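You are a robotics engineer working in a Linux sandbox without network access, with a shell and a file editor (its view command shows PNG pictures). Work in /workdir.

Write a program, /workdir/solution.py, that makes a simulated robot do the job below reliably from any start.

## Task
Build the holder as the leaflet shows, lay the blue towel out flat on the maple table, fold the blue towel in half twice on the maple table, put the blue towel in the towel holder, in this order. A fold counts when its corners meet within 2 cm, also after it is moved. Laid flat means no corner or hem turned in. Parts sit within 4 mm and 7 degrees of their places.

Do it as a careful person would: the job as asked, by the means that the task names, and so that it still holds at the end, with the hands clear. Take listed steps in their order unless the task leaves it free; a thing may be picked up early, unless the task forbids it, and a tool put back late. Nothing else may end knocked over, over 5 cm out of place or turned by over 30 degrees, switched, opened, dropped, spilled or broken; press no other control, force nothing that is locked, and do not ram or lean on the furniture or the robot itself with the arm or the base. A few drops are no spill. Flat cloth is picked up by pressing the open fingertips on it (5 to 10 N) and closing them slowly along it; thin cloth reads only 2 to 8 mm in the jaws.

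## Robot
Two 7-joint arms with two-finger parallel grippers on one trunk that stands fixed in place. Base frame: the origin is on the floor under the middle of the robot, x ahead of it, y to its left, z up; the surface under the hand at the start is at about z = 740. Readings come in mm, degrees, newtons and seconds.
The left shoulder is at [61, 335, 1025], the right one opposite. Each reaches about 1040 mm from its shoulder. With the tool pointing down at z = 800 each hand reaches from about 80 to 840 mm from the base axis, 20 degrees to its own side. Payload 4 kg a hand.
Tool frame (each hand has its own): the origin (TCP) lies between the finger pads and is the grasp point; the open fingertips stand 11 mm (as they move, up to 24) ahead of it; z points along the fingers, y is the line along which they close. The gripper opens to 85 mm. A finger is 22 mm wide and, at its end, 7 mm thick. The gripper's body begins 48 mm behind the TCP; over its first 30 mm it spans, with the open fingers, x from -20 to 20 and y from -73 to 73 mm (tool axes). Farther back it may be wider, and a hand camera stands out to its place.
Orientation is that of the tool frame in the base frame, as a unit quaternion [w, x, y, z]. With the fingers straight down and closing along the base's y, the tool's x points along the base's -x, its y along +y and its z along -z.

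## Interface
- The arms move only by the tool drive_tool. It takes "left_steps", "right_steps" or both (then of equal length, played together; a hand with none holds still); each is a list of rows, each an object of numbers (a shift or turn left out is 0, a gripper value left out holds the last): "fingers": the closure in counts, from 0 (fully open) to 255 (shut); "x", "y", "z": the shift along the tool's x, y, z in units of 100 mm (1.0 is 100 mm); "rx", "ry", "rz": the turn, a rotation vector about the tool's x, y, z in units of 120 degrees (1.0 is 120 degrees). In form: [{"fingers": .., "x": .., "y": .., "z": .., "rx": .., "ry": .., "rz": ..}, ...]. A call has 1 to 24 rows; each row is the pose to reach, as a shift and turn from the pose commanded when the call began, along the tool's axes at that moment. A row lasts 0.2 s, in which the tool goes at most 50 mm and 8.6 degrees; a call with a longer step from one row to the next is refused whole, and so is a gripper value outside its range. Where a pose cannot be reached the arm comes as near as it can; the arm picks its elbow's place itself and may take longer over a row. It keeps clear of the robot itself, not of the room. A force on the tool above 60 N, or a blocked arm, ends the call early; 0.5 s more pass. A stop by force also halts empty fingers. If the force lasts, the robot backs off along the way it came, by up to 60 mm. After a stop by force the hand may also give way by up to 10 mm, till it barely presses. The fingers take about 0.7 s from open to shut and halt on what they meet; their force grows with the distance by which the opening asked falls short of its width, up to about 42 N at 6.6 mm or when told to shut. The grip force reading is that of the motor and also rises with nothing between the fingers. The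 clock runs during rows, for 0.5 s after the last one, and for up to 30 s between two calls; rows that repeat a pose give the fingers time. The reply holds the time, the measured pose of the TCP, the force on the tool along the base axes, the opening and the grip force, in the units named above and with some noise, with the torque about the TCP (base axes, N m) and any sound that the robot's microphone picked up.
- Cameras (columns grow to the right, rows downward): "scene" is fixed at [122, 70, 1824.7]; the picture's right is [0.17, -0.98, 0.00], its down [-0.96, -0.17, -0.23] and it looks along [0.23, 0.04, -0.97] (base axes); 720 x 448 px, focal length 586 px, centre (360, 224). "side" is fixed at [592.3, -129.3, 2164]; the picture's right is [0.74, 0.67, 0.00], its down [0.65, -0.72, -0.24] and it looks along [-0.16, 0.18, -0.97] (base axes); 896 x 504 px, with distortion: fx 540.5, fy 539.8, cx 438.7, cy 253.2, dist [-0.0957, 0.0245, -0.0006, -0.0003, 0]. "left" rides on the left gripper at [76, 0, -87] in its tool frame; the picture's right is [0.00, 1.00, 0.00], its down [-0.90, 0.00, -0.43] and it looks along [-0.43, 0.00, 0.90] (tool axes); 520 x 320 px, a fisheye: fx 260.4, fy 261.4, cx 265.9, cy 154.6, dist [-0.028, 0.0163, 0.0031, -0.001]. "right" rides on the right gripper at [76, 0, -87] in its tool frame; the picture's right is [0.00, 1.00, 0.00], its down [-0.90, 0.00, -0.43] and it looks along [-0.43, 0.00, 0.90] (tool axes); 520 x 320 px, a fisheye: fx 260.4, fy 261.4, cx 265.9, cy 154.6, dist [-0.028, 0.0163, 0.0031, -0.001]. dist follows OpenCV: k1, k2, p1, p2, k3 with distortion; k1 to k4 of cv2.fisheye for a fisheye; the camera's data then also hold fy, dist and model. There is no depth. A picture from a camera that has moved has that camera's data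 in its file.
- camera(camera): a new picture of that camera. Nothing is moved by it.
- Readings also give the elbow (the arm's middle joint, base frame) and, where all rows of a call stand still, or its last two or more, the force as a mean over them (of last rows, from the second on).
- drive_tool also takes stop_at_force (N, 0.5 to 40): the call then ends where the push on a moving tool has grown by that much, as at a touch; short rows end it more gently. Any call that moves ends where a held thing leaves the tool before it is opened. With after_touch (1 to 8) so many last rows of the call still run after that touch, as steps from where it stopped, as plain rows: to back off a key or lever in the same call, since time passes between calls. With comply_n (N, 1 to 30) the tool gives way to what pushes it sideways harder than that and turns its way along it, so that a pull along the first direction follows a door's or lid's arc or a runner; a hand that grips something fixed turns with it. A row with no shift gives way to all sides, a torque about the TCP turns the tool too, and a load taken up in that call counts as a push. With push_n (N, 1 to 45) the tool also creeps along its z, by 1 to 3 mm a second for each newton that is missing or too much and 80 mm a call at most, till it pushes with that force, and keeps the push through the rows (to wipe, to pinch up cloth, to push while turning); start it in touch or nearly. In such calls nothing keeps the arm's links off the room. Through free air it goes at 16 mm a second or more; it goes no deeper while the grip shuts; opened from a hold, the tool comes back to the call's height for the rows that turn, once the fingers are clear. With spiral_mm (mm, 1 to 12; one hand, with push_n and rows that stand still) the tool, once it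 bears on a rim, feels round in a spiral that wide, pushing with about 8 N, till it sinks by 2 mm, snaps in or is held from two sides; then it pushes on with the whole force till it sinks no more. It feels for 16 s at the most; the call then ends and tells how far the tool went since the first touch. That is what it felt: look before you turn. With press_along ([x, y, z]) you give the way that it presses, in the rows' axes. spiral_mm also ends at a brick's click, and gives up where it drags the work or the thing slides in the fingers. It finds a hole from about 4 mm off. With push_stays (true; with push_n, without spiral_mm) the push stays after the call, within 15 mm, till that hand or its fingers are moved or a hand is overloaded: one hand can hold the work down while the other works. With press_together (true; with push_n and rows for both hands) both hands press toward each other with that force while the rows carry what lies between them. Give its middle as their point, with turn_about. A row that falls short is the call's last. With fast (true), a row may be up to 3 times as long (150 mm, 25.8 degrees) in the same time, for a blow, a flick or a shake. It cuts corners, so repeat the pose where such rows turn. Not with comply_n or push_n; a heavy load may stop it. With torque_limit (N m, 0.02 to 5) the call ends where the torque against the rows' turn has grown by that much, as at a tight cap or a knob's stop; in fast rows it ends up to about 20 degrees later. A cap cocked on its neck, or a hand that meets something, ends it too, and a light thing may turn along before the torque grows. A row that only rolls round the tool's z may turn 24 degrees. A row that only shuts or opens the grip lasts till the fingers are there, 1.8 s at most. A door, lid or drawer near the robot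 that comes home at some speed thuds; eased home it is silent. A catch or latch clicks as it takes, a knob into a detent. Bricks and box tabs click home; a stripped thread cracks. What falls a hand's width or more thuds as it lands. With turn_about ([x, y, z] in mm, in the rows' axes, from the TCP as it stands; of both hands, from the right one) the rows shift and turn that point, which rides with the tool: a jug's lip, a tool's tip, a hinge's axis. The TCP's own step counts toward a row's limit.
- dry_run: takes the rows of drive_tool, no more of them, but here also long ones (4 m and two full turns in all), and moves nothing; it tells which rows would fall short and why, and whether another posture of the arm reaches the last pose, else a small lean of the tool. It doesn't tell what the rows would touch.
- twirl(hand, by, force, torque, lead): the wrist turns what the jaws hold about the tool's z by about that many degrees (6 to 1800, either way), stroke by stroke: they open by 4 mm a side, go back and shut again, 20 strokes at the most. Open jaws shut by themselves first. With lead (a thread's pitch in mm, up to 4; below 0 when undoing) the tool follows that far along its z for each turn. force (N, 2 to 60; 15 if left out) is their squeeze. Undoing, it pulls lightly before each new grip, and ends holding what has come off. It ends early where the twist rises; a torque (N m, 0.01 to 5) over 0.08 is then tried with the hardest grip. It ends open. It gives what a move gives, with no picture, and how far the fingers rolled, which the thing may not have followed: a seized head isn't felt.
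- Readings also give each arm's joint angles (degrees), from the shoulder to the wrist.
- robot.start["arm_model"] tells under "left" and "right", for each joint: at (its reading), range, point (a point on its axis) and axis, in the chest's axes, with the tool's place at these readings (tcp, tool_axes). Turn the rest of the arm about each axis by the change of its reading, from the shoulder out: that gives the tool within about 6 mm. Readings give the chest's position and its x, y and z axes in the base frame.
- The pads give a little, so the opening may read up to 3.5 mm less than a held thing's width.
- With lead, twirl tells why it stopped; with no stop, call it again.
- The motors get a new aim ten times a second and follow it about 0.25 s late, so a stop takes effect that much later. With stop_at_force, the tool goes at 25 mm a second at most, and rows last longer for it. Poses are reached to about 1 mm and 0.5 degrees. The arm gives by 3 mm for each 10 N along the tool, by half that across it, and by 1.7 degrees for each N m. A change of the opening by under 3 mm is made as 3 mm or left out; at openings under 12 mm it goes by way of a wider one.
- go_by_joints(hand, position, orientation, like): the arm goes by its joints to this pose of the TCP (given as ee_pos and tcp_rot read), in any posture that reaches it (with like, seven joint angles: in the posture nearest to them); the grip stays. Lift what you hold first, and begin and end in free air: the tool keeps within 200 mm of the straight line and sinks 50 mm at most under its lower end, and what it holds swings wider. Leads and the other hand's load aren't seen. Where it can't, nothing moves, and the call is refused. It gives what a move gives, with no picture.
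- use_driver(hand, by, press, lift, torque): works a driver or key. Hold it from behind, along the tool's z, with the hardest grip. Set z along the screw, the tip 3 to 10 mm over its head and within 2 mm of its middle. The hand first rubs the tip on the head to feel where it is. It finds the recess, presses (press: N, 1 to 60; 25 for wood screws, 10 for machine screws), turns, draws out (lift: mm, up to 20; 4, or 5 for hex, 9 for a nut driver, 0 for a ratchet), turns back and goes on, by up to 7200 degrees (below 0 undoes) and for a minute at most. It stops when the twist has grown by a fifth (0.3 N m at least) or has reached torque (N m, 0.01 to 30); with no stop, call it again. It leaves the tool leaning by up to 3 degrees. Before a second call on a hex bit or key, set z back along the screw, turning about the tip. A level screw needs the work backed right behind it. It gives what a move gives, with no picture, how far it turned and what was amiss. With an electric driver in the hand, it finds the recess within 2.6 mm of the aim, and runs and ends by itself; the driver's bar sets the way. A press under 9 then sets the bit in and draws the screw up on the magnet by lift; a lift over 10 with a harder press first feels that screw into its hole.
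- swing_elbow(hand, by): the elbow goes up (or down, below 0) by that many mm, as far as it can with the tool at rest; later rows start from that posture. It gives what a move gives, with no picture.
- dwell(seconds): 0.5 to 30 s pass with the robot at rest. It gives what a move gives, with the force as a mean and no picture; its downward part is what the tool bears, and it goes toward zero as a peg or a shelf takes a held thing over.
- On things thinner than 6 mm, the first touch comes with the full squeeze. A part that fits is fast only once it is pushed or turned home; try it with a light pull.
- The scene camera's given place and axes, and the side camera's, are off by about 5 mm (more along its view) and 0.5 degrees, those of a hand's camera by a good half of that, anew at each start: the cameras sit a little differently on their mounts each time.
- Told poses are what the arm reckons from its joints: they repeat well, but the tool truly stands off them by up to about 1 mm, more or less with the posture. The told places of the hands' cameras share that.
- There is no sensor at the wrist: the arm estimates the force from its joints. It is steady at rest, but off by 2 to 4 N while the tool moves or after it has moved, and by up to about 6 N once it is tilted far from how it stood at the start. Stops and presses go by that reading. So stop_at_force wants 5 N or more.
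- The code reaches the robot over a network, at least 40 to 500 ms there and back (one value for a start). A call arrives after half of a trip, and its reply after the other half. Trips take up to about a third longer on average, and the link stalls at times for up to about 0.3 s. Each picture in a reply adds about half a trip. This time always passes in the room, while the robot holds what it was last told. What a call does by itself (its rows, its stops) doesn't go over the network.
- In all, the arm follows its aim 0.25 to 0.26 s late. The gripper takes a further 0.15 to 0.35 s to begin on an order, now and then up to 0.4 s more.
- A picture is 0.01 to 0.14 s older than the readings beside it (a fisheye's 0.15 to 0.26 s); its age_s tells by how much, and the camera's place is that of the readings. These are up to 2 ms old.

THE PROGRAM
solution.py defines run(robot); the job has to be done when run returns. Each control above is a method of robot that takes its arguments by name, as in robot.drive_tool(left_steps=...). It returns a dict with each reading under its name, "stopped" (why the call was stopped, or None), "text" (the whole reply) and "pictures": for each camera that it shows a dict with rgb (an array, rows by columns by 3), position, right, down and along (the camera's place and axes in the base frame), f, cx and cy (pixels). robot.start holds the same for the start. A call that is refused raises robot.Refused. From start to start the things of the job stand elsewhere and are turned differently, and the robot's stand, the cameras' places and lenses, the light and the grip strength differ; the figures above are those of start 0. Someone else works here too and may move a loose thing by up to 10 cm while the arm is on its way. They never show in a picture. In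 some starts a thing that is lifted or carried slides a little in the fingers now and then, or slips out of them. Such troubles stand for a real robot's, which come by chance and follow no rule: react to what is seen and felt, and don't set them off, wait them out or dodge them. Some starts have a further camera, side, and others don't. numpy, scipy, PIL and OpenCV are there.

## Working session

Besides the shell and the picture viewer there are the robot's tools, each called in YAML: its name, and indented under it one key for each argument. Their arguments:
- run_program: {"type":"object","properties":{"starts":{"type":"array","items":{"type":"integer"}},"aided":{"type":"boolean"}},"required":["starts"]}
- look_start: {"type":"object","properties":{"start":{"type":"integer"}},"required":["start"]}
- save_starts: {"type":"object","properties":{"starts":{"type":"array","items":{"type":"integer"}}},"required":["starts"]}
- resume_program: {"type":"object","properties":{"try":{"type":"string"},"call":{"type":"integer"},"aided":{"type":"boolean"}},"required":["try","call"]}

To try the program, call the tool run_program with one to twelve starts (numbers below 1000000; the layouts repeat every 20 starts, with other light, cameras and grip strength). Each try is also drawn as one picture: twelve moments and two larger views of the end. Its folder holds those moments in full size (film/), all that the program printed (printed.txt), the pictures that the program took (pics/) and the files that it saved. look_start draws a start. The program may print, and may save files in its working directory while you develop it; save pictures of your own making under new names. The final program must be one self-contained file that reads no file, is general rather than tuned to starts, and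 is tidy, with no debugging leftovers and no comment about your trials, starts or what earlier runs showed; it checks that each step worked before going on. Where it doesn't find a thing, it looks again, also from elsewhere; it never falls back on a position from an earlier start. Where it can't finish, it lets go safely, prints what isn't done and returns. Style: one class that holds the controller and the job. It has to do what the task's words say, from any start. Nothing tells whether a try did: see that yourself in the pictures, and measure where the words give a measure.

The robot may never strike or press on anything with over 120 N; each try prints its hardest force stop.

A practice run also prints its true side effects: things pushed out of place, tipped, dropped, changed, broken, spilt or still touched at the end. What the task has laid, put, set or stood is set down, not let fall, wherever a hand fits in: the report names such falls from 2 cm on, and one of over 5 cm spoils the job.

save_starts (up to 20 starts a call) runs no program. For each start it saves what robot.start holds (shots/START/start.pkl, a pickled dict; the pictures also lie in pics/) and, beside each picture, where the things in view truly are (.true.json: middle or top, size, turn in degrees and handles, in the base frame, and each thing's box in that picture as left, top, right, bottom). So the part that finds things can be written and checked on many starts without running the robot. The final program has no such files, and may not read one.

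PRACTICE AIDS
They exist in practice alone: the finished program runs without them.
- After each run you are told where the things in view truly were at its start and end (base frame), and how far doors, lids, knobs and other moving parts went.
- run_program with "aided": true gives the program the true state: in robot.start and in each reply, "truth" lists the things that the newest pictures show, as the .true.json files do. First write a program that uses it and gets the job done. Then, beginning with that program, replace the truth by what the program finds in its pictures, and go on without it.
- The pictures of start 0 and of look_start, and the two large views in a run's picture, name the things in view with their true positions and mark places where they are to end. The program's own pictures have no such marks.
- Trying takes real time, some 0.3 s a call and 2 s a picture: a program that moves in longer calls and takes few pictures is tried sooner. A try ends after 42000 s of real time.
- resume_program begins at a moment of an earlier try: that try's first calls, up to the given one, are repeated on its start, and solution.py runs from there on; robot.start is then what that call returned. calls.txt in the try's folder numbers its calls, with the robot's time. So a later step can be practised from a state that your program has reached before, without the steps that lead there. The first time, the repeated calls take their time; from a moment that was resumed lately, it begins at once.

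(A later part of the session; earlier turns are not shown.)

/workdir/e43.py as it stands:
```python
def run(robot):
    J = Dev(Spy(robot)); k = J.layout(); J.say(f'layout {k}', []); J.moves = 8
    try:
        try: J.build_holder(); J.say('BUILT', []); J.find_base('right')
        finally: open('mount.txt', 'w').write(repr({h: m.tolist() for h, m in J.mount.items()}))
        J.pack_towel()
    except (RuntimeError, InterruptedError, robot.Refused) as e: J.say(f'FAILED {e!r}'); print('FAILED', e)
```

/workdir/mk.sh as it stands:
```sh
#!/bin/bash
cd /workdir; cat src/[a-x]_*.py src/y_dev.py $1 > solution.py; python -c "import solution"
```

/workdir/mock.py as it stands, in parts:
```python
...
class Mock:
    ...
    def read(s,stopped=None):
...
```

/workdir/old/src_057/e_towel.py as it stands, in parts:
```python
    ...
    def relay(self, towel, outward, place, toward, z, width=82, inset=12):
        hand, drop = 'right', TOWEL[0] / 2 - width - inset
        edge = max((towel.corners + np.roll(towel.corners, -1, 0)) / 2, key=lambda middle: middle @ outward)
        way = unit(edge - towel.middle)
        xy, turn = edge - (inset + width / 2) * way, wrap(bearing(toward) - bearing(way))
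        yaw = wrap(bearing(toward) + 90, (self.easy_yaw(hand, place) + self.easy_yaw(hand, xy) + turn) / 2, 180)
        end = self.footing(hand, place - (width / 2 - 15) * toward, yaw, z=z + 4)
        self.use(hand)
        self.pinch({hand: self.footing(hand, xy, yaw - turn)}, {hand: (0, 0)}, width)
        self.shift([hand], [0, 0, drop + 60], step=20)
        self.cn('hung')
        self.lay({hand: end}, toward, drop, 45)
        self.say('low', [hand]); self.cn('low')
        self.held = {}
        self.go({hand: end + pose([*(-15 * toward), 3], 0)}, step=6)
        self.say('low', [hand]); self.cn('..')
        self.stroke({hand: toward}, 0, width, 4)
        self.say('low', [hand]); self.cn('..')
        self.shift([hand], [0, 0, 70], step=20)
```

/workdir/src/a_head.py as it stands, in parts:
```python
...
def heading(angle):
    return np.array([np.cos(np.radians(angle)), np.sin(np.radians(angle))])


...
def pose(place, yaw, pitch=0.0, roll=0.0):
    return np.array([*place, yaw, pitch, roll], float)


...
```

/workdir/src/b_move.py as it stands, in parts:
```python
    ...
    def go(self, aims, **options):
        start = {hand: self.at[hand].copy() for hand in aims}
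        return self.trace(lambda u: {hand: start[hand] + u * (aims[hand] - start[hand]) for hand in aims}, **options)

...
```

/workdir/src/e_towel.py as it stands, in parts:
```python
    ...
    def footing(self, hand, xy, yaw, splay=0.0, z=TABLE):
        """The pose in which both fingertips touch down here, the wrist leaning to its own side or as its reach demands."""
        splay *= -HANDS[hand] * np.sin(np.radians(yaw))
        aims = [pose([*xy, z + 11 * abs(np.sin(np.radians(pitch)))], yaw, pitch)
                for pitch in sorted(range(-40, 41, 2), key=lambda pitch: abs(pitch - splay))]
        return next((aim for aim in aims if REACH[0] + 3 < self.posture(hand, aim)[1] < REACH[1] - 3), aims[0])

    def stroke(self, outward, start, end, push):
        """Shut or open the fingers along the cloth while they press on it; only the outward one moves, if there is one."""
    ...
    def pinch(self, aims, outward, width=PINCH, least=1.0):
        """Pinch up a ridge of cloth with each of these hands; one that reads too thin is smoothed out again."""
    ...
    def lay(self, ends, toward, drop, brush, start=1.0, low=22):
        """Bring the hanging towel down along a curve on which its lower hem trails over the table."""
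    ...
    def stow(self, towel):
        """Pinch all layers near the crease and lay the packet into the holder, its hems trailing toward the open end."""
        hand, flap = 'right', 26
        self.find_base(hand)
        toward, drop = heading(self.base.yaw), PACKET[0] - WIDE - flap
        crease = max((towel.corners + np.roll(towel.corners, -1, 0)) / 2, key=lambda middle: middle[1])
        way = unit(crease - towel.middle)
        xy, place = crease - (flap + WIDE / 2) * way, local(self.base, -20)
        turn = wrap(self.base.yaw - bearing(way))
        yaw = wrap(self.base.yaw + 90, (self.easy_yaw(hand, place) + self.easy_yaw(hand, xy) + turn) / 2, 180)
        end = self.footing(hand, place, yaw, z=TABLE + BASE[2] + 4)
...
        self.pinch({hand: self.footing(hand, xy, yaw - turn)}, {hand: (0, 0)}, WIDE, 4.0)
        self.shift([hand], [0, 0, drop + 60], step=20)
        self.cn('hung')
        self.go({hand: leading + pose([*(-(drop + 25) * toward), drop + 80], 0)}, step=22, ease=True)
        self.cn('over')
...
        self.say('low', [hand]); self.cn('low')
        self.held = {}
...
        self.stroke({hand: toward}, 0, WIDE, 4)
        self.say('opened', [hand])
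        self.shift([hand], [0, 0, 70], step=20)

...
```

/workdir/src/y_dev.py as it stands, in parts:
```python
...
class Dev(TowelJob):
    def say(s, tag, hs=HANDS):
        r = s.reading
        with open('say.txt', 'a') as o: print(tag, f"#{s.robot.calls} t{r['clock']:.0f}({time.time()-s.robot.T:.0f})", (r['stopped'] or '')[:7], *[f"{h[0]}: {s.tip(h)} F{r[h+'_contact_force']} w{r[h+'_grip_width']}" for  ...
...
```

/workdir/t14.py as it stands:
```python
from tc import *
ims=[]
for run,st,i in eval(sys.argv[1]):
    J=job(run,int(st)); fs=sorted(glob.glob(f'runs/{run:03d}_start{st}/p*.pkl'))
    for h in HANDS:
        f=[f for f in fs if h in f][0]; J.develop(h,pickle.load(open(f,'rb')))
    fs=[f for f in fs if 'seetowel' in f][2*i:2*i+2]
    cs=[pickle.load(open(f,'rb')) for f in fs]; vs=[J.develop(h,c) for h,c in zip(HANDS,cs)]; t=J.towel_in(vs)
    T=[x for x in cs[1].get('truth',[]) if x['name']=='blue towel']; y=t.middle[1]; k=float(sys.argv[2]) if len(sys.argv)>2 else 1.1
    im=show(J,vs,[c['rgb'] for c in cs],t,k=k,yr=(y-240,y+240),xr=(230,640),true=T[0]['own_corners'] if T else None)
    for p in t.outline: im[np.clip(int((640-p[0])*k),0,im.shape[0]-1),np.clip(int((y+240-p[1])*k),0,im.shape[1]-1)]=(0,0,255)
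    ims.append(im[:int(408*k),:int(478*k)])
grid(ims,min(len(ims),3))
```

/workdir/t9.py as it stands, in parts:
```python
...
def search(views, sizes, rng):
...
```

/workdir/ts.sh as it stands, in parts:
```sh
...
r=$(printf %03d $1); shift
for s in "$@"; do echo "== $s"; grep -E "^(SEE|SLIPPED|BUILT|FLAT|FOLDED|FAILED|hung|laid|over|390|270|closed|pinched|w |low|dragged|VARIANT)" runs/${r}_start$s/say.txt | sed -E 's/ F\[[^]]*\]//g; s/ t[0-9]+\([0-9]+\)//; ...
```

```bash
cd /workdir; python - <<'EOF'
def sub(f, a, b):
    s = open(f).read(); assert s.count(a) == 1, (f, a, s.count(a)); open(f, 'w').write(s.replace(a, b))
E = 'src/e_towel.py'
sub(E, """        self.pinch({hand: self.footing(hand, xy, yaw - turn)}""", """        leading = end + pose([0, 0, 0], 0, 0, -14 * heading(yaw + 90) @ toward)
        self.pinch({hand: self.footing(hand, xy, yaw - turn)}""")
sub(E, "self.go({hand: end + pose([*(-(drop + 25) * toward), drop + 80], 0)}", "self.go({hand: leading + pose([*(-(drop + 25) * toward), drop + 80], 0)}")
sub(E, "self.lay({hand: end}, toward, drop, 25)", "self.lay({hand: leading}, toward, drop, 25)")
sub(E, "self.go({hand: end + pose([*(-15 * toward), 3], 0)}, step=6)\n        self.stroke({hand: toward}", "self.go({hand: end + pose([*(-15 * toward), 3], 0)}, step=6, turn=4)\n        self.stroke({hand: toward}")
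EOF
./mk.sh e43.py; rm -f /tmp/mock/say.txt; (python mock.py 15 7 & python mock.py 5 13; wait) | sed 's/ *MOCK//g'; tail -12 /tmp/mock/say.txt | cut -c1-150
```

```text
15 t 315 calls 146 pics 44 lean left 3 [282. 272. 902.] 98 lean right 3 [ 241. -251.  953.] 136
7 t 315 calls 146 pics 44 lean left 2 [282. 338. 902.] 98
5 t 314 calls 145 pics 43 lean left 2 [282. 335. 902.] 97
13 t 324 calls 150 pics 47
low open 0.27 top 811 L 96 171 S 103 196 D 272 68 [[458,146,1],[402,233,1],[352,397,1],[470,241,1]] #156 t263(21) 
SEE p37 stray 0 sides [132. 192. 132. 192.] mid [416. 264.] | open 0.27 top 811 L 96 171 S 103 196 D 272 68 [[458,146,1],[402,233,1],[352,397,1],[470,
PACKET #166 t278(21) 
closed #174 t295(22)  l: [340. 560. 960.] F[0, 0, 0] w85.0 r: [416. 293. 742.] F[0, 0, 0] w6
pinched #176 t298(22)  l: [340. 560. 960.] F[0, 0, 0] w85.0 r: [416.3 293.  779.9] F[0, 0, 0] w6
hung open 0.27 top 811 L 96 171 S 103 196 D 272 68 [[458,146,1],[402,233,1],[352,397,1],[470,241,1]] #177 t300(22) 
over open 0.27 top 811 L 96 171 S 103 196 D 272 68 [[458,146,1],[402,233,1],[352,397,1],[470,241,1]] #178 t305(22) 
low #181 t311(22)  r: [ 387.6 -119.3  785. ] F[0, 0, 0] w6
low open 0.27 top 811 L 96 171 S 103 196 D 272 68 [[458,146,1],[402,233,1],[352,397,1],[470,241,1]] #181 t311(22) 
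opened #184 t317(22)  r: [ 412.9 -125.2  762. ] F[0, 0, 0] w82.0
STOWED #185 t318(22) 
SEE p40 stray 1 sides [193. 133. 193. 133.] mid [ 389. -120.] | open 0.27 top 811 L 96 171 S 103 196 D 272 68 [[458,146,1],[402,233,1],[352,397,1],[47
```

run_program:
  starts: [152,153,154,155,156,157,158,159,160,161,162,163]
  aided: true

```text
start 152: the program ran to its end; ended at 686 s after 326 calls; force stops 0; side effects: none; picture: runs/058_start152/film.png
truly, at the start (base frame, mm): towel holder middle [376.0, -229.0, 749.0], turned -81.0 degrees; side slat middle [381.0, 508.0, 782.0], turned -91.0 degrees; side slat middle [380.0, 468.0, 782.0], turned -91.0 degrees; cross slat middle [380.0, 428.0, 786.0], turned -91.0 degrees; blue towel middle [382.0, 136.0, 761.0], its own corners [[458.0, 46.0, 741.0], [402.0, 133.0, 741.0], [352.0, 297.0, 741.0], [470.0, 141.0, 741.0]], 27% lying open; maple table top [585.0, 120.0, 740.0], turned -90.0 degrees; towel holder top [358.0, -232.0, 759.0], turned -81.0 degrees; slat board middle [380.0, 468.0, 754.0], turned -91.0 degrees; towel holder leaflet middle [707.0, 120.0, 873.0], turned -88.0 degrees
truly, at the end (base frame, mm): towel holder middle [376.0, -229.0, 749.0], turned -82.0 degrees; side slat middle [391.0, -326.0, 777.0], turned -81.0 degrees; side slat middle [361.0, -132.0, 777.0], turned -81.0 degrees; cross slat middle [485.0, -213.0, 793.0], turned -171.0 degrees; blue towel middle [358.0, -234.0, 767.0], its own corners [[257.0, -193.0, 764.0], [272.0, -178.0, 765.0], [262.0, -182.0, 760.0], [258.0, -186.0, 761.0]], 24% lying open; maple table top [585.0, 120.0, 740.0], turned -90.0 degrees; towel holder top [358.0, -232.0, 759.0], turned -82.0 degrees; slat board middle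 [379.0, 483.0, 754.0], turned -93.0 degrees

start 153: the program ran to its end; ended at 508 s after 247 calls; force stops 0; side effects: none; picture: runs/058_start153/film.png
truly, at the start (base frame, mm): towel holder middle [407.0, -124.0, 749.0], turned -103.0 degrees; side slat middle [367.0, 609.0, 782.0], turned -94.0 degrees; side slat middle [364.0, 569.0, 782.0], turned -94.0 degrees; cross slat middle [361.0, 529.0, 786.0], turned -94.0 degrees; blue towel middle [382.0, 236.0, 761.0], its own corners [[458.0, 146.0, 741.0], [402.0, 233.0, 741.0], [352.0, 397.0, 741.0], [470.0, 241.0, 741.0]], 27% lying open; maple table top [585.0, 220.0, 740.0], turned -90.0 degrees; towel holder top [389.0, -120.0, 759.0], turned -103.0 degrees; slat board middle [364.0, 569.0, 754.0], turned -94.0 degrees; towel holder leaflet middle [692.0, 206.0, 873.0], turned -90.0 degrees
truly, at the end (base frame, mm): towel holder middle [407.0, -124.0, 749.0], turned -103.0 degrees; side slat middle [385.0, -220.0, 777.0], turned -103.0 degrees; side slat middle [429.0, -29.0, 777.0], turned -103.0 degrees; cross slat middle [515.0, -149.0, 793.0], turned -13.0 degrees; blue towel middle [381.0, -105.0, 771.0], its own corners [[320.0, -20.0, 763.0], [348.0, -16.0, 767.0], [332.0, -13.0, 760.0], [321.0, -14.0, 761.0]], 22% lying open; maple table top [585.0, 220.0, 740.0], turned -90.0 degrees; towel holder top [390.0, -120.0, 759.0], turned -103.0 degrees; slat board middle [364.0, 570.0, 754.0], turned -94.0 degrees

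start 154: the program ran to its end; ended at 529 s after 252 calls; force stops 0; side effects: none; picture: runs/058_start154/film.png
truly, at the start (base frame, mm): towel holder middle [355.0, -202.0, 749.0], turned -90.0 degrees; side slat middle [362.0, 506.0, 782.0], turned -94.0 degrees; side slat middle [359.0, 466.0, 782.0], turned -94.0 degrees; cross slat middle [356.0, 426.0, 786.0], turned -94.0 degrees; blue towel middle [382.0, 136.0, 761.0], its own corners [[458.0, 46.0, 741.0], [402.0, 133.0, 741.0], [352.0, 297.0, 741.0], [470.0, 141.0, 741.0]], 27% lying open; maple table top [585.0, 120.0, 740.0], turned -90.0 degrees; towel holder top [337.0, -202.0, 759.0], turned -90.0 degrees; slat board middle [359.0, 466.0, 754.0], turned -94.0 degrees; towel holder leaflet middle [688.0, 108.0, 873.0], turned -99.0 degrees; filter base middle [876.0, 539.0, 772.0], turned -85.0 degrees
truly, at the end (base frame, mm): towel holder middle [356.0, -198.0, 749.0], turned -89.0 degrees; side slat middle [357.0, -296.0, 777.0], turned -89.0 degrees; side slat middle [356.0, -100.0, 777.0], turned -90.0 degrees; cross slat middle [467.0, -197.0, 793.0], turned -180.0 degrees; blue towel middle [313.0, -198.0, 768.0], its own corners [[208.0, -156.0, 758.0], [247.0, -128.0, 768.0], [243.0, -110.0, 760.0], [223.0, -128.0, 760.0]], 26% lying open; maple table top [585.0, 120.0, 740.0], turned -90.0 degrees; towel holder top [338.0, -199.0, 759.0], turned -89.0 degrees; slat board middle [359.0, 468.0, 754.0], turned -94.0 degrees

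start 155: the program ran to its end; ended at 538 s after 261 calls; force stops 0; side effects: none; picture: runs/058_start155/film.png
truly, at the start (base frame, mm): towel holder middle [367.0, -256.0, 749.0], turned -93.0 degrees; side slat middle [417.0, 450.0, 782.0], turned -102.0 degrees; side slat middle [409.0, 411.0, 782.0], turned -102.0 degrees; cross slat middle [401.0, 372.0, 786.0], turned -102.0 degrees; blue towel middle [382.0, 86.0, 761.0], its own corners [[458.0, -4.0, 741.0], [402.0, 83.0, 741.0], [352.0, 247.0, 741.0], [470.0, 91.0, 741.0]], 27% lying open; maple table top [585.0, 70.0, 740.0], turned -90.0 degrees; towel holder top [349.0, -256.0, 759.0], turned -93.0 degrees; towel holder leaflet middle [714.0, 58.0, 873.0], turned -87.0 degrees; slat board middle [409.0, 411.0, 754.0], turned -102.0 degrees
truly, at the end (base frame, mm): towel holder middle [367.0, -256.0, 749.0], turned -93.0 degrees; side slat middle [363.0, -354.0, 777.0], turned -93.0 degrees; side slat middle [373.0, -158.0, 777.0], turned -93.0 degrees; cross slat middle [478.0, -262.0, 793.0], turned 177.0 degrees; blue towel middle [313.0, -254.0, 768.0], its own corners [[240.0, -193.0, 764.0], [259.0, -179.0, 761.0], [245.0, -183.0, 760.0], [244.0, -185.0, 761.0]], 18% lying open; maple table top [585.0, 70.0, 740.0], turned -90.0 degrees; towel holder top [349.0, -255.0, 759.0], turned -93.0 degrees; slat board middle [409.0, 412.0, 754.0], turned -102.0 degrees

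start 156: the program ran to its end; ended at 1029 s after 580 calls; force stops 0; side effects: none; picture: runs/058_start156/film.png
truly, at the start (base frame, mm): towel holder middle [393.0, -196.0, 749.0], turned -99.0 degrees; side slat middle [383.0, 506.0, 782.0], turned -89.0 degrees; side slat middle [384.0, 466.0, 782.0], turned -89.0 degrees; cross slat middle [385.0, 426.0, 786.0], turned -89.0 degrees; blue towel middle [382.0, 136.0, 761.0], its own corners [[458.0, 46.0, 741.0], [402.0, 133.0, 741.0], [352.0, 297.0, 741.0], [470.0, 141.0, 741.0]], 27% lying open; maple table top [585.0, 120.0, 740.0], turned -90.0 degrees; towel holder top [375.0, -194.0, 759.0], turned -99.0 degrees; slat board middle [384.0, 466.0, 754.0], turned -89.0 degrees; towel holder leaflet middle [693.0, 110.0, 873.0], turned -94.0 degrees
truly, at the end (base frame, mm): towel holder middle [392.0, -190.0, 749.0], turned -99.0 degrees; side slat middle [377.0, -286.0, 777.0], turned -99.0 degrees; side slat middle [407.0, -93.0, 777.0], turned -99.0 degrees; cross slat middle [500.0, -206.0, 793.0], turned 171.0 degrees; blue towel middle [343.0, -182.0, 767.0], its own corners [[271.0, -115.0, 763.0], [292.0, -106.0, 765.0], [258.0, -106.0, 760.0], [259.0, -100.0, 762.0]], 24% lying open; maple table top [585.0, 120.0, 740.0], turned -90.0 degrees; towel holder top [374.0, -187.0, 759.0], turned -99.0 degrees; slat board middle [384.0, 466.0, 754.0], turned -89.0 degrees

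start 157: the program ran to its end; ended at 629 s after 292 calls; force stops 0; side effects: dish towel is still touched; picture: runs/058_start157/film.png
truly, at the start (base frame, mm): towel holder middle [375.0, -128.0, 749.0], turned -90.0 degrees; side slat middle [371.0, 607.0, 782.0], turned -89.0 degrees; side slat middle [372.0, 567.0, 782.0], turned -89.0 degrees; cross slat middle [373.0, 527.0, 786.0], turned -89.0 degrees; blue towel middle [382.0, 236.0, 761.0], its own corners [[458.0, 146.0, 741.0], [402.0, 233.0, 741.0], [352.0, 397.0, 741.0], [470.0, 241.0, 741.0]], 27% lying open; maple table top [585.0, 220.0, 740.0], turned -90.0 degrees; towel holder top [357.0, -128.0, 759.0], turned -90.0 degrees; slat board middle [372.0, 567.0, 754.0], turned -89.0 degrees; towel holder leaflet middle [686.0, 216.0, 873.0], turned -86.0 degrees
truly, at the end (base frame, mm): towel holder middle [375.0, -128.0, 749.0], turned -91.0 degrees; side slat middle [377.0, -30.0, 777.0], turned -91.0 degrees; side slat middle [375.0, -226.0, 777.0], turned -91.0 degrees; cross slat middle [486.0, -128.0, 793.0], turned -1.0 degrees; blue towel middle [429.0, 251.0, 753.0], its own corners [[380.0, 145.0, 744.0], [377.0, 159.0, 746.0], [385.0, 157.0, 741.0], [410.0, 165.0, 741.0]], 24% lying open; maple table top [585.0, 220.0, 740.0], turned -90.0 degrees; towel holder top [357.0, -128.0, 759.0], turned -91.0 degrees; towel holder leaflet middle [686.0, 216.0, 873.0], turned -86.0 degrees; slat board middle [372.0, 568.0, 754.0], turned -89.0 degrees; faucet base middle [905.0, 220.0, 798.0], turned -90.0 degrees
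FAILED a hand could not get to its place

start 158: the program ran to its end; ended at 696 s after 327 calls; force stops 0; side effects: dish towel is still touched; picture: runs/058_start158/film.png
truly, at the start (base frame, mm): towel holder middle [354.0, -227.0, 749.0], turned -94.0 degrees; side slat middle [403.0, 502.0, 782.0], turned -100.0 degrees; side slat middle [396.0, 462.0, 782.0], turned -100.0 degrees; cross slat middle [389.0, 423.0, 786.0], turned -100.0 degrees; blue towel middle [382.0, 136.0, 761.0], its own corners [[458.0, 46.0, 741.0], [402.0, 133.0, 741.0], [352.0, 297.0, 741.0], [470.0, 141.0, 741.0]], 27% lying open; maple table top [585.0, 120.0, 740.0], turned -90.0 degrees; towel holder top [336.0, -226.0, 759.0], turned -94.0 degrees; slat board middle [396.0, 462.0, 754.0], turned -100.0 degrees; towel holder leaflet middle [701.0, 141.0, 873.0], turned -87.0 degrees
truly, at the end (base frame, mm): towel holder middle [354.0, -227.0, 749.0], turned -94.0 degrees; side slat middle [347.0, -325.0, 777.0], turned -94.0 degrees; side slat middle [361.0, -129.0, 777.0], turned -94.0 degrees; cross slat middle [464.0, -234.0, 793.0], turned 176.0 degrees; blue towel middle [365.0, 174.0, 755.0], its own corners [[259.0, 62.0, 741.0], [241.0, 128.0, 741.0], [491.0, 224.0, 766.0], [432.0, 268.0, 744.0]], 32% lying open; maple table top [585.0, 120.0, 740.0], turned -90.0 degrees; towel holder top [336.0, -226.0, 759.0], turned -94.0 degrees; towel holder leaflet middle [701.0, 141.0, 873.0], turned -87.0 degrees; slat board middle [396.0, 462.0, 754.0], turned -100.0 degrees; faucet base middle [905.0, 120.0, 798.0], turned -90.0 degrees
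FAILED a hand could not get to its place

start 159: the program ran to its end; ended at 648 s after 344 calls; force stops 0; side effects: none; picture: runs/058_start159/film.png
truly, at the start (base frame, mm): towel holder middle [386.0, -159.0, 749.0], turned -91.0 degrees; side slat middle [380.0, 559.0, 782.0], turned -82.0 degrees; side slat middle [386.0, 519.0, 782.0], turned -82.0 degrees; cross slat middle [391.0, 480.0, 786.0], turned -82.0 degrees; blue towel middle [382.0, 186.0, 761.0], its own corners [[458.0, 96.0, 741.0], [402.0, 183.0, 741.0], [352.0, 347.0, 741.0], [470.0, 191.0, 741.0]], 27% lying open; maple table top [585.0, 170.0, 740.0], turned -90.0 degrees; towel holder top [368.0, -158.0, 759.0], turned -91.0 degrees; slat board middle [386.0, 519.0, 754.0], turned -82.0 degrees; towel holder leaflet middle [693.0, 176.0, 873.0], turned -95.0 degrees
truly, at the end (base frame, mm): towel holder middle [390.0, -164.0, 749.0], turned -91.0 degrees; side slat middle [388.0, -262.0, 777.0], turned -91.0 degrees; side slat middle [392.0, -67.0, 777.0], turned -91.0 degrees; cross slat middle [500.0, -166.0, 793.0], turned 179.0 degrees; blue towel middle [383.0, -163.0, 766.0], its own corners [[292.0, -102.0, 764.0], [310.0, -91.0, 763.0], [300.0, -100.0, 760.0], [295.0, -108.0, 762.0]], 23% lying open; maple table top [585.0, 170.0, 740.0], turned -90.0 degrees; towel holder top [372.0, -164.0, 759.0], turned -91.0 degrees; slat board middle [386.0, 520.0, 754.0], turned -82.0 degrees

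start 160: the program ran to its end; ended at 486 s after 255 calls; force stops 0; side effects: none; picture: runs/058_start160/film.png
truly, at the start (base frame, mm): towel holder middle [388.0, -211.0, 749.0], turned -78.0 degrees; side slat middle [363.0, 501.0, 782.0], turned -94.0 degrees; side slat middle [360.0, 461.0, 782.0], turned -94.0 degrees; cross slat middle [357.0, 422.0, 786.0], turned -94.0 degrees; blue towel middle [382.0, 136.0, 761.0], its own corners [[458.0, 46.0, 741.0], [402.0, 133.0, 741.0], [352.0, 297.0, 741.0], [470.0, 141.0, 741.0]], 27% lying open; maple table top [585.0, 120.0, 740.0], turned -90.0 degrees; towel holder top [370.0, -214.0, 759.0], turned -78.0 degrees; slat board middle [360.0, 461.0, 754.0], turned -94.0 degrees; towel holder leaflet middle [696.0, 138.0, 873.0], turned -88.0 degrees
truly, at the end (base frame, mm): towel holder middle [393.0, -214.0, 749.0], turned -78.0 degrees; side slat middle [414.0, -310.0, 777.0], turned -78.0 degrees; side slat middle [373.0, -118.0, 777.0], turned -78.0 degrees; cross slat middle [502.0, -192.0, 793.0], turned -168.0 degrees; blue towel middle [326.0, -188.0, 780.0], its own corners [[284.0, -239.0, 760.0], [286.0, -193.0, 764.0], [225.0, -129.0, 755.0], [261.0, -115.0, 746.0]], 27% lying open; maple table top [585.0, 120.0, 740.0], turned -90.0 degrees; towel holder top [376.0, -217.0, 759.0], turned -78.0 degrees; slat board middle [360.0, 463.0, 754.0], turned -94.0 degrees

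start 161: the program ran to its end; ended at 425 s after 221 calls; force stops 0; side effects: none; picture: runs/058_start161/film.png
truly, at the start (base frame, mm): towel holder middle [401.0, -213.0, 749.0], turned -108.0 degrees; side slat middle [402.0, 501.0, 782.0], turned -97.0 degrees; side slat middle [397.0, 461.0, 782.0], turned -97.0 degrees; cross slat middle [392.0, 422.0, 786.0], turned -97.0 degrees; blue towel middle [382.0, 136.0, 761.0], its own corners [[458.0, 46.0, 741.0], [402.0, 133.0, 741.0], [352.0, 297.0, 741.0], [470.0, 141.0, 741.0]], 27% lying open; maple table top [585.0, 120.0, 740.0], turned -90.0 degrees; towel holder top [384.0, -208.0, 759.0], turned -108.0 degrees; slat board middle [397.0, 461.0, 754.0], turned -97.0 degrees; towel holder leaflet middle [716.0, 137.0, 873.0], turned -93.0 degrees
truly, at the end (base frame, mm): towel holder middle [403.0, -214.0, 749.0], turned -107.0 degrees; side slat middle [373.0, -307.0, 777.0], turned -107.0 degrees; side slat middle [431.0, -120.0, 777.0], turned -107.0 degrees; cross slat middle [507.0, -247.0, 793.0], turned -17.0 degrees; blue towel middle [338.0, -203.0, 771.0], its own corners [[292.0, -126.0, 762.0], [308.0, -132.0, 764.0], [259.0, -238.0, 770.0], [293.0, -125.0, 760.0]], 20% lying open; maple table top [585.0, 120.0, 740.0], turned -90.0 degrees; towel holder top [386.0, -208.0, 759.0], turned -107.0 degrees; slat board middle [397.0, 462.0, 754.0], turned -97.0 degrees

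start 162: the program ran to its end; ended at 478 s after 248 calls; force stops 0; side effects: none; picture: runs/058_start162/film.png
truly, at the start (base frame, mm): towel holder middle [371.0, -204.0, 749.0], turned -99.0 degrees; side slat middle [383.0, 508.0, 782.0], turned -76.0 degrees; side slat middle [392.0, 469.0, 782.0], turned -76.0 degrees; cross slat middle [402.0, 430.0, 786.0], turned -76.0 degrees; blue towel middle [382.0, 136.0, 761.0], its own corners [[458.0, 46.0, 741.0], [402.0, 133.0, 741.0], [352.0, 297.0, 741.0], [470.0, 141.0, 741.0]], 27% lying open; maple table top [585.0, 120.0, 740.0], turned -90.0 degrees; towel holder top [353.0, -201.0, 759.0], turned -99.0 degrees; slat board middle [392.0, 469.0, 754.0], turned -76.0 degrees; towel holder leaflet middle [717.0, 127.0, 873.0], turned -93.0 degrees
truly, at the end (base frame, mm): towel holder middle [371.0, -204.0, 749.0], turned -99.0 degrees; side slat middle [355.0, -300.0, 777.0], turned -99.0 degrees; side slat middle [387.0, -107.0, 777.0], turned -99.0 degrees; cross slat middle [480.0, -221.0, 793.0], turned 171.0 degrees; blue towel middle [350.0, -208.0, 768.0], its own corners [[270.0, -135.0, 760.0], [291.0, -124.0, 762.0], [276.0, -165.0, 760.0], [308.0, -156.0, 762.0]], 24% lying open; maple table top [585.0, 120.0, 740.0], turned -90.0 degrees; towel holder top [354.0, -201.0, 759.0], turned -99.0 degrees; slat board middle [391.0, 473.0, 754.0], turned -76.0 degrees

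start 163: the program ran to its end; ended at 515 s after 246 calls; force stops 0; side effects: none; picture: runs/058_start163/film.png
truly, at the start (base frame, mm): towel holder middle [382.0, -221.0, 749.0], turned -105.0 degrees; side slat middle [395.0, 502.0, 782.0], turned -90.0 degrees; side slat middle [395.0, 462.0, 782.0], turned -90.0 degrees; cross slat middle [396.0, 422.0, 786.0], turned -90.0 degrees; blue towel middle [382.0, 136.0, 761.0], its own corners [[458.0, 46.0, 741.0], [402.0, 133.0, 741.0], [352.0, 297.0, 741.0], [470.0, 141.0, 741.0]], 27% lying open; maple table top [585.0, 120.0, 740.0], turned -90.0 degrees; towel holder top [364.0, -216.0, 759.0], turned -105.0 degrees; slat board middle [395.0, 462.0, 754.0], turned -90.0 degrees; towel holder leaflet middle [701.0, 96.0, 873.0], turned -98.0 degrees; filter base middle [876.0, 559.0, 772.0], turned -100.0 degrees
truly, at the end (base frame, mm): towel holder middle [382.0, -221.0, 749.0], turned -105.0 degrees; side slat middle [357.0, -315.0, 777.0], turned -105.0 degrees; side slat middle [408.0, -127.0, 777.0], turned -105.0 degrees; cross slat middle [488.0, -249.0, 793.0], turned 165.0 degrees; blue towel middle [341.0, -217.0, 770.0], its own corners [[261.0, -163.0, 764.0], [285.0, -154.0, 768.0], [289.0, -138.0, 760.0], [274.0, -169.0, 760.0]], 20% lying open; maple table top [585.0, 120.0, 740.0], turned -90.0 degrees; towel holder top [365.0, -216.0, 759.0], turned -105.0 degrees; slat board middle [395.0, 464.0, 754.0], turned -90.0 degrees
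```

```bash
cd /workdir; cat > st.py <<'EOF'
import sys,re,numpy as np
run=int(sys.argv[1])
for st in sys.argv[2:]:
    print('==',st); on=False; out=''
    for l in open(f'runs/{run:03d}_start{st}/say.txt'):
        w=l.split()[0]
        if w=='BUILT' or w=='RESUMED': on=True
        if not on: continue
        m=re.search(r'\[\[.*\]\]',l); n=re.search(r'#(\d+)',l).group(1)
        if m:
            C=np.array(eval(m.group(0)))
            if np.linalg.norm(C[0]-C[3])>250: d=f'S{(C[1]-C[0])[:2].tolist()}{(C[2]-C[3])[:2].tolist()}' if np.linalg.norm(C[0]-C[1])<70 else 'open'+re.search(r'open (\S+)',l).group(1)
            else: d=f'M{max(np.linalg.norm(a-b) for a in C for b in C):.0f}'+''.join(str((c-C[0])[:2].tolist()) for c in C[1:])*(w=='SEE')
            d=d.replace(', ',',')
            if w=='SEE': out+=f"\n #{n} s"+re.sub(r'\. *',' ',re.search(r'stray (.*?) mid|none',l).group(0)[6:-4]).replace('sides ','').replace(' ]',']')+' '+d+' | '
            else: out+=f'{w} {d}; '
        elif w in('closed','pinched'): out+=w[0]+'/'.join(re.findall(r' w([\d.]+)',l))+' '
        elif w in('FLAT','STRIP','PACKET','STOWED','SLIPPED','dragged','390.0','270.0'): out+=w+' '
        elif w=='FAILED': out+=l[:60]
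    print(out[1:])
EOF
python st.py 58 152 153 154 155 156 157 158 159 160 161 162 163
```

```text
== 152
 #198 s37 [161 242 106 223] M272[-56,87][-106,251][12,95] | 270.0 c85.2/5.2 p85.2/2.4 c6.0/2.4 p2.4/2.4 
 #230 s18 [275 390 237 371] open0.9 | 390.0 c2.8/3.6 p2.8/3.2 
 #255 s5 [269 394 273 391] open0.99 | FLAT c5.6/5.6 p2.4/2.4 hung S[-17,4][-14,3]; low S[-6,7][-2,-1]; 
 #274 s9 [397 135 394 135] S[-6,6][-2,-1] | STRIP c6.0/5.2 p4.4/5.2 hung M35; low M26; 
 #295 s11 [204 140 193 135] M25[-15,15][-18,18][-10,6] | PACKET c85.2/7.2 p85.2/6.8 hung M37; over M38; low M20; STOWED 
 #319 s13 [146 186 135 173] M21[15,15][5,11][1,7] | 
== 153
 #120 s36 [161 232 112 223] M272[-56,87][-106,251][12,95] | 270.0 c84.8/4.3 p84.8/2.3 c2.3/2.3 p2.3/2.3 
 #151 s42 [106 391 256 387] open0.67 | 390.0 c2.3/2.9 p2.3/2.9 
 #176 s6 [269 390 273 390] open1.0 | FLAT c2.3/2.3 p2.3/2.3 hung S[-9,3][-16,5]; low S[-3,5][-7,2]; 
 #195 s7 [133 392 136 397] S[-3,6][-6,2] | STRIP c8.8/4.9 p3.6/4.3 hung M41; low M29; 
 #216 s13 [139 196 135 206] M31[-18,23][-23,21][-10,4] | PACKET c85.1/10.8 p85.1/10.1 hung M40; over M41; low M30; STOWED 
 #240 s16 [168 141 167 141] M29[28,4][12,7][1,6] | 
== 154
 #125 s39 [160 223 117 232] M272[-56,87][-106,251][12,95] | 270.0 c85.3/2.4 p85.3/2.4 c2.4/2.4 p2.4/2.4 
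 #156 s20 [158 391 217 371] open0.68 | 390.0 c2.4/2.4 p2.4/2.4 
 #181 s7 [391 273 390 276] open0.99 | FLAT c2.4/2.4 p2.4/2.4 hung S[-16,3][-15,4]; low S[0,5][-7,-3]; 
 #200 s7 [135 388 134 396] S[0,5][-6,-3] | STRIP c4.1/10.0 p4.1/10.0 hung M59; low M49; 
 #221 s12 [204 141 198 138] M52[-43,28][-42,18][-3,24] | PACKET c85.3/8.1 p85.3/7.3 hung M49; over M60; low M56; STOWED 
 #245 s10 [210 149 179 144] M58[39,28][35,46][15,28] | 
== 155
 #122 s40 [160 242 107 226] M272[-56,87][-106,251][12,95] | 270.0 c85.1/2.3 p85.1/2.3 c2.3/2.3 p2.3/2.3 
 #153 s14 [206 379 227 373] open0.76 | dragged 
 #165 s9 [205 386 214 390] open0.74 | 390.0 c2.7/2.3 p2.7/2.3 
 #190 s7 [271 392 274 391] open1.0 | FLAT c2.3/2.3 p2.3/2.3 hung S[-3,4][-8,2]; low S[-2,4][-4,0]; 
 #209 s7 [397 133 392 137] S[-2,5][-4,0] | STRIP c5.3/4.9 p4.9/4.9 hung M32; low M24; 
 #230 s12 [196 137 182 138] M25[-17,18][-14,18][-6,8] | PACKET c85.1/7.6 p85.1/5.3 hung M37; over M36; low M24; STOWED 
 #254 s9 [122 149 129 142] M24[19,14][5,10][4,8] | 
== 156
 #453 s37 [160 241 107 223] M272[-56,87][-106,251][12,95] | 270.0 c85.1/2.4 p85.1/2.4 c2.4/2.4 p2.4/2.4 
 #484 s6 [223 391 223 374] open0.8 | 390.0 c2.4/2.4 p2.4/2.4 
 #509 s4 [274 394 275 391] open1.0 | FLAT c2.9/2.4 p2.4/2.4 hung S[-2,5][-17,7]; low S[-4,8][11,5]; 
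 #528 s16 [132 392 134 402] S[-5,8][11,5] | STRIP c4.0/5.3 p4.0/5.3 hung M34; low M31; 
 #549 s11 [202 144 184 136] M31[-14,15][-25,18][-17,6] | PACKET c85.1/7.7 p85.1/5.3 hung M44; over M48; low M36; STOWED 
 #573 s8 [168 142 181 142] M34[21,9][-13,9][-12,15] | 
== 157
 #156 s38 [162 238 107 225] M272[-56,87][-106,251][12,95] | 270.0 c84.9/5.1 p84.9/2.4 c6.0/2.4 p2.7/2.4 
 #187 s15 [225 390 207 359] open0.75 | 390.0 c2.7/2.4 p2.7/2.4 
 #212 s11 [275 385 272 349] open0.94 | 390.0 c2.7/2.4 p2.7/2.4 
 #237 s7 [278 389 259 392] open0.97 | FLAT c5.1/6.3 p2.4/2.4 hung S[-7,10][4,7]; low S[-6,9][7,7]; 
 #256 s10 [135 397 135 397] S[-5,9][7,7] | STRIP c7.2/4.5 p3.9/4.5 hung M46; low M41; 
 #277 s11 [206 156 195 139] M43[-9,17][12,10][34,14] | 270.0 c85.2/5.7 p85.2/3.9 FAILED RuntimeError('a hand could not get to its place') #28
== 158
 #125 s36 [162 235 108 222] M272[-56,87][-106,251][12,95] | 270.0 c85.2/2.4 p85.2/2.4 c2.8/2.4 p2.8/2.4 
 #156 s25 [277 391 191 381] open0.84 | 390.0 c2.8/3.2 p2.8/2.8 
 #181 s4 [271 392 275 391] open1.0 | FLAT c5.6/2.4 p2.4/2.4 hung S[-10,9][-8,6]; low S[-3,9][8,3]; 
 #200 s9 [133 390 136 401] S[-3,9][6,3] | STRIP c4.4/3.6 p4.4/3.6 hung M42; low M36; 
 #221 s14 [216 137 185 140] M33[-10,14][-12,13][11,-11] | 390.0 c3.2/85.2 p3.2/85.2 c3.2/0.0 p3.2/0.0 SLIPPED 
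 #251 s14 [140 187 144 185] M83[-24,42][-6,-9][14,-32] | 270.0 c4.4/85.2 p4.4/85.2 c4.4/0.0 p4.4/0.0 SLIPPED 
 #281 s16 [145 194 138 208] M81[-19,43][-12,-9][6,-34] | 390.0 c8.8/85.2 p8.4/85.2 c8.8/1.6 p8.8/1.6 
 #312 s63 [164 238 166 236] S[-18,67][56,-15] | 270.0 c2.4/85.2 p2.4/85.2 FAILED RuntimeError('a hand could not get to its place') #32
== 159
 #198 s33 [161 216 122 229] M272[-56,87][-106,251][12,95] | 270.0 c85.2/6.8 p85.2/0.0 SLIPPED 
 #216 s45 [163 136 254 182] M272[-57,87][-105,251][20,102] | 270.0 c85.2/2.4 p85.2/2.4 c2.4/2.4 p2.4/2.4 
 #248 s11 [222 391 220 381] open0.79 | 390.0 c2.4/2.8 p2.4/2.8 
 #273 s6 [272 394 273 393] open1.0 | FLAT c2.4/2.4 p2.4/2.4 hung S[-20,5][-11,0]; low S[-7,5][-2,-3]; 
 #292 s9 [134 397 133 396] S[-7,6][-2,-3] | STRIP c7.6/6.0 p4.0/5.2 hung M30; low M19; 
 #313 s12 [198 143 196 137] M18[-10,15][-3,17][3,11] | PACKET c85.2/6.8 p85.2/6.8 hung M29; over M36; low M17; STOWED 
 #337 s12 [146 179 142 165] M23[18,11][8,2][3,-6] | 
== 160
 #128 s38 [162 232 112 227] M272[-56,87][-106,251][12,95] | 270.0 c85.1/5.5 p85.1/2.4 c4.0/2.4 p2.4/2.4 
 #159 s12 [216 395 231 387] open0.81 | 390.0 c2.9/3.3 p2.9/2.9 
 #184 s9 [270 386 278 394] open0.99 | FLAT c2.4/4.4 p2.4/2.4 hung S[-14,11][-12,-1]; low S[-7,7][-4,-2]; 
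 #203 s10 [135 393 134 398] S[-8,8][-4,-1] | STRIP c7.9/4.8 p3.5/4.8 hung M47; low M28; 
 #224 s8 [199 143 192 138] M29[-16,15][-25,14][-21,6] | PACKET c84.7/12.3 p84.7/11.2 hung M138; over M143; low M120; STOWED 
 #248 s23 [227 176 222 99] M127[2,46][-59,110][-23,124] | 
== 161
 #119 s40 [223 159 242 107] M272[-56,87][-106,251][12,95] | 270.0 c84.7/2.5 p84.7/2.5 c4.8/2.5 p2.5/2.5 
 #150 s9 [277 377 273 380] open0.97 | FLAT c6.1/2.5 p2.5/2.5 hung S[0,16][-11,12]; low S[-6,11][4,8]; 
 #169 s13 [133 380 135 401] S[-6,12][4,8] | STRIP c8.4/8.0 p3.6/6.5 hung M38; low M20; 
 #190 s9 [196 135 184 138] M21[-8,11][-9,19][-2,9] | PACKET c85.1/6.1 p85.1/5.5 hung M140; over M142; low M118; STOWED 
 #214 s14 [193 148 135 134] M118[16,-6][-33,-112][1,1] | 
== 162
 #121 s39 [160 228 113 232] M272[-56,87][-106,251][12,95] | 270.0 c85.1/2.9 p85.1/2.9 c5.9/2.9 p2.3/2.9 
 #152 s10 [279 388 224 382] open0.9 | 390.0 c2.3/2.3 p2.3/2.3 
 #177 s9 [273 388 275 394] open1.0 | FLAT c2.3/2.3 p2.3/2.3 hung S[-9,7][-13,2]; low S[-1,7][-4,-1]; 
 #196 s9 [134 393 136 397] S[-2,6][-4,-1] | STRIP c4.3/4.9 p4.0/4.9 hung M52; low M34; 
 #217 s14 [136 200 138 204] M37[-13,22][-14,34][-3,16] | PACKET c85.1/5.9 p85.1/4.9 hung M119; over M123; low M48; STOWED 
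 #241 s16 [194 126 168 158] M44[21,11][6,-30][38,-21] | 
== 163
 #119 s33 [159 229 113 224] M272[-56,87][-106,251][12,95] | 270.0 c85.2/2.8 p85.2/2.8 c2.5/2.8 p2.5/2.8 
 #150 s16 [263 387 209 382] open0.84 | 390.0 c2.5/2.5 p2.5/2.5 
 #175 s6 [271 391 276 393] open0.99 | FLAT c2.5/2.5 p2.5/2.5 hung S[-4,4][-17,-1]; low S[-2,6][-4,-4]; 
 #194 s7 [132 391 136 396] S[-2,5][-3,-4] | STRIP c4.5/11.2 p4.0/10.8 hung M54; low M46; 
 #215 s14 [209 137 190 141] M45[-33,22][-39,23][1,25] | PACKET c85.2/6.5 p85.2/5.2 hung M65; over M58; low M32; STOWED 
 #239 s17 [152 145 157 135] M38[24,9][28,25][13,-6] | 
```

```bash
cd /workdir; for s in 152 153 154 155 156 158 159 160 161 162 163; do echo == $s; grep -B1 -A6 -m1 "^STRIP" runs/058_start$s/say.txt | sed -E 's/ F\[[^]]*\]//g; s/ t[0-9]+\([0-9]+\)//; s/ +/ /g; s/open .* D [0-9]+ [0-9]+//; s/#[0-9]+//; s/\.[0-9]? / /g; s/\.[0-9]?\]/]/g; s/^SEE.*\|/SEE/' | grep -vE "^(STRIP|pinched|low l)" | tr '\n' ' '; echo; done; python t14.py "[(58,152,3),(58,153,3),(58,154,3),(58,152,4),(58,153,4),(58,154,4)]" 1.1
```

```text
== 152
SEE  [[351,-48,1],[345,-42,2],[345,347,11],[347,348,1]]   closed  l: [458 143 746] w6 r: [359 143 742] w5.2 hung  [[363,143,17],[345,140,38],[349,170,20],[349,159,15]]   low  l: [460 236 755] w4 r: [360 238 753] w5.2 low  [[361,75,3],[347,90,6],[343,94,1],[351,82,1]]   SEE  [[364,67,2],[349,82,6],[346,85,1],[354,73,1]]   
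== 153
SEE  [[348,64,1],[345,70,2],[347,463,8],[353,461,1]]   closed  l: [458 255 746] w8 r: [358 256 743] w4.9 hung  [[366,251,17],[348,250,37],[340,283,18],[348,273,15]]   low  l: [457 346 754] w3 r: [357 348 750] w4.3 low  [[351,192,1],[339,208,7],[330,212,1],[341,197,1]]   SEE  [[359,180,1],[341,203,6],[336,201,1],[349,184,1]]   
== 154
SEE  [[348,-40,1],[348,-35,5],[347,355,13],[353,358,1]]   closed  l: [457 151 746] w4 r: [360 152 742] w10.0 hung  [[397,136,1],[359,130,32],[358,180,10],[374,162,1]]   low  l: [459 245 755] w4 r: [359 244 749] w6.8 low  [[397,69,1],[358,98,7],[357,88,1],[395,92,1]]   SEE  [[402,60,1],[359,88,6],[360,78,1],[399,84,1]]   
== 155
SEE  [[350,-106,1],[348,-101,2],[346,292,3],[350,292,1]]   closed  l: [461 86 745] w5 r: [360 88 742] w4.9 hung  [[359,81,17],[344,90,37],[345,109,23],[348,106,18]]   low  l: [462 180 753 ] w5 r: [361 182 753] w4.9 low  [[357,19,5],[342,37,1],[345,36,1],[352,26,2]]   SEE  [[366,8,5],[349,26,2],[352,26,1],[360,16,2]]   
== 156
SEE  [[350,-26,1],[345,-18,1],[362,373,12],[351,368,1]]   closed  l: [464 163 747 ] w4 r: [366 168 742] w5.3 hung  [[372,158,15],[358,162,35],[357,187,23],[352,176,15]]   low  l: [464 258 754] w4 r: [365 258 753] w5.3 low  [[370,94,3],[356,110,4],[345,112,1],[353,100,2]]   SEE  [[374,86,3],[360,101,4],[349,104,1],[357,92,2]]   
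== 158
SEE  [[349,-59,1],[346,-50,2],[365,340,8],[359,337,1]]   closed  l: [467 128 747] w4 r: [368 133 743] w3.6 hung  [[372,127,17],[362,128,36],[370,156,10],[381,141,1]]   low  l: [469 224 753] w4 r: [368 222 749] w3.6 low  [[364,66,2],[354,82,5],[353,78,1],[376,54,1]]   SEE  [[364,65,2],[354,79,5],[352,78,1],[375,54,1]]   
== 159
SEE  [[354,-4,1],[347,2,1],[349,391,12],[351,394,1]]   closed  l: [459 188 746] w7 r: [361 190 743] w6.0 hung  [[351,174,17],[339,182,37],[349,204,22],[354,193,17]]   low  l: [460 282 755] w4 r: [360 285 754] w5.6 low  [[348,127,4],[338,143,4],[345,143,1],[352,137,3]]   SEE  [[358,109,4],[348,124,5],[355,126,1],[361,120,3]]   
== 160
SEE  [[353,-40,1],[345,-32,1],[349,356,8],[353,357,1]]   closed  l: [460 150 746] w7 r: [359 152 742] w4.8 hung  [[370,134,17],[357,146,39],[341,171,22],[344,159,16]]   low  l: [460 244 752] w4 r: [358 244 748] w4.8 low  [[363,83,3],[347,98,5],[339,98,1],[342,90,1]]   SEE  [[365,76,3],[349,91,5],[340,90,1],[344,82,1]]   
== 161
SEE  [[352,-40,1],[346,-28,1],[356,363,8],[352,355,1]]   closed  l: [457 150 746] w8 r: [357 155 742] w8.0 hung  [[366,145,16],[355,155,35],[354,181,18],[357,169,14]]   low  l: [457 247 752] w3 r: [357 249 753] w6.8 low  [[357,91,3],[349,102,3],[348,109,1],[355,99,1]]   SEE  [[358,88,2],[350,99,3],[349,107,1],[356,97,1]]   
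== 162
SEE  [[349,-44,1],[347,-38,2],[348,351,10],[352,352,1]]   closed  l: [457 145 746] w4 r: [359 148 742] w4.9 hung  [[363,132,17],[350,135,39],[343,179,26],[348,162,16]]   low  l: [460 240 754] w4 r: [361 239 752] w4.9 low  [[345,76,1],[332,99,4],[332,107,1],[342,91,1]]   SEE  [[346,72,1],[333,94,3],[332,106,1],[343,88,1]]   
== 163
SEE  [[348,-35,1],[346,-30,4],[348,359,9],[351,363,1]]   closed  l: [459 157 746] w4 r: [358 158 743 ] w11.2 hung  [[380,134,8],[352,135,29],[353,180,14],[369,163,1]]   low  l: [461 249 755] w4 r: [358 249 747] w10.8 low  [[390,74,2],[356,96,7],[350,97,1],[391,99,1]]   SEE  [[389,72,2],[356,94,7],[350,95,1],[390,97,1]]   
```

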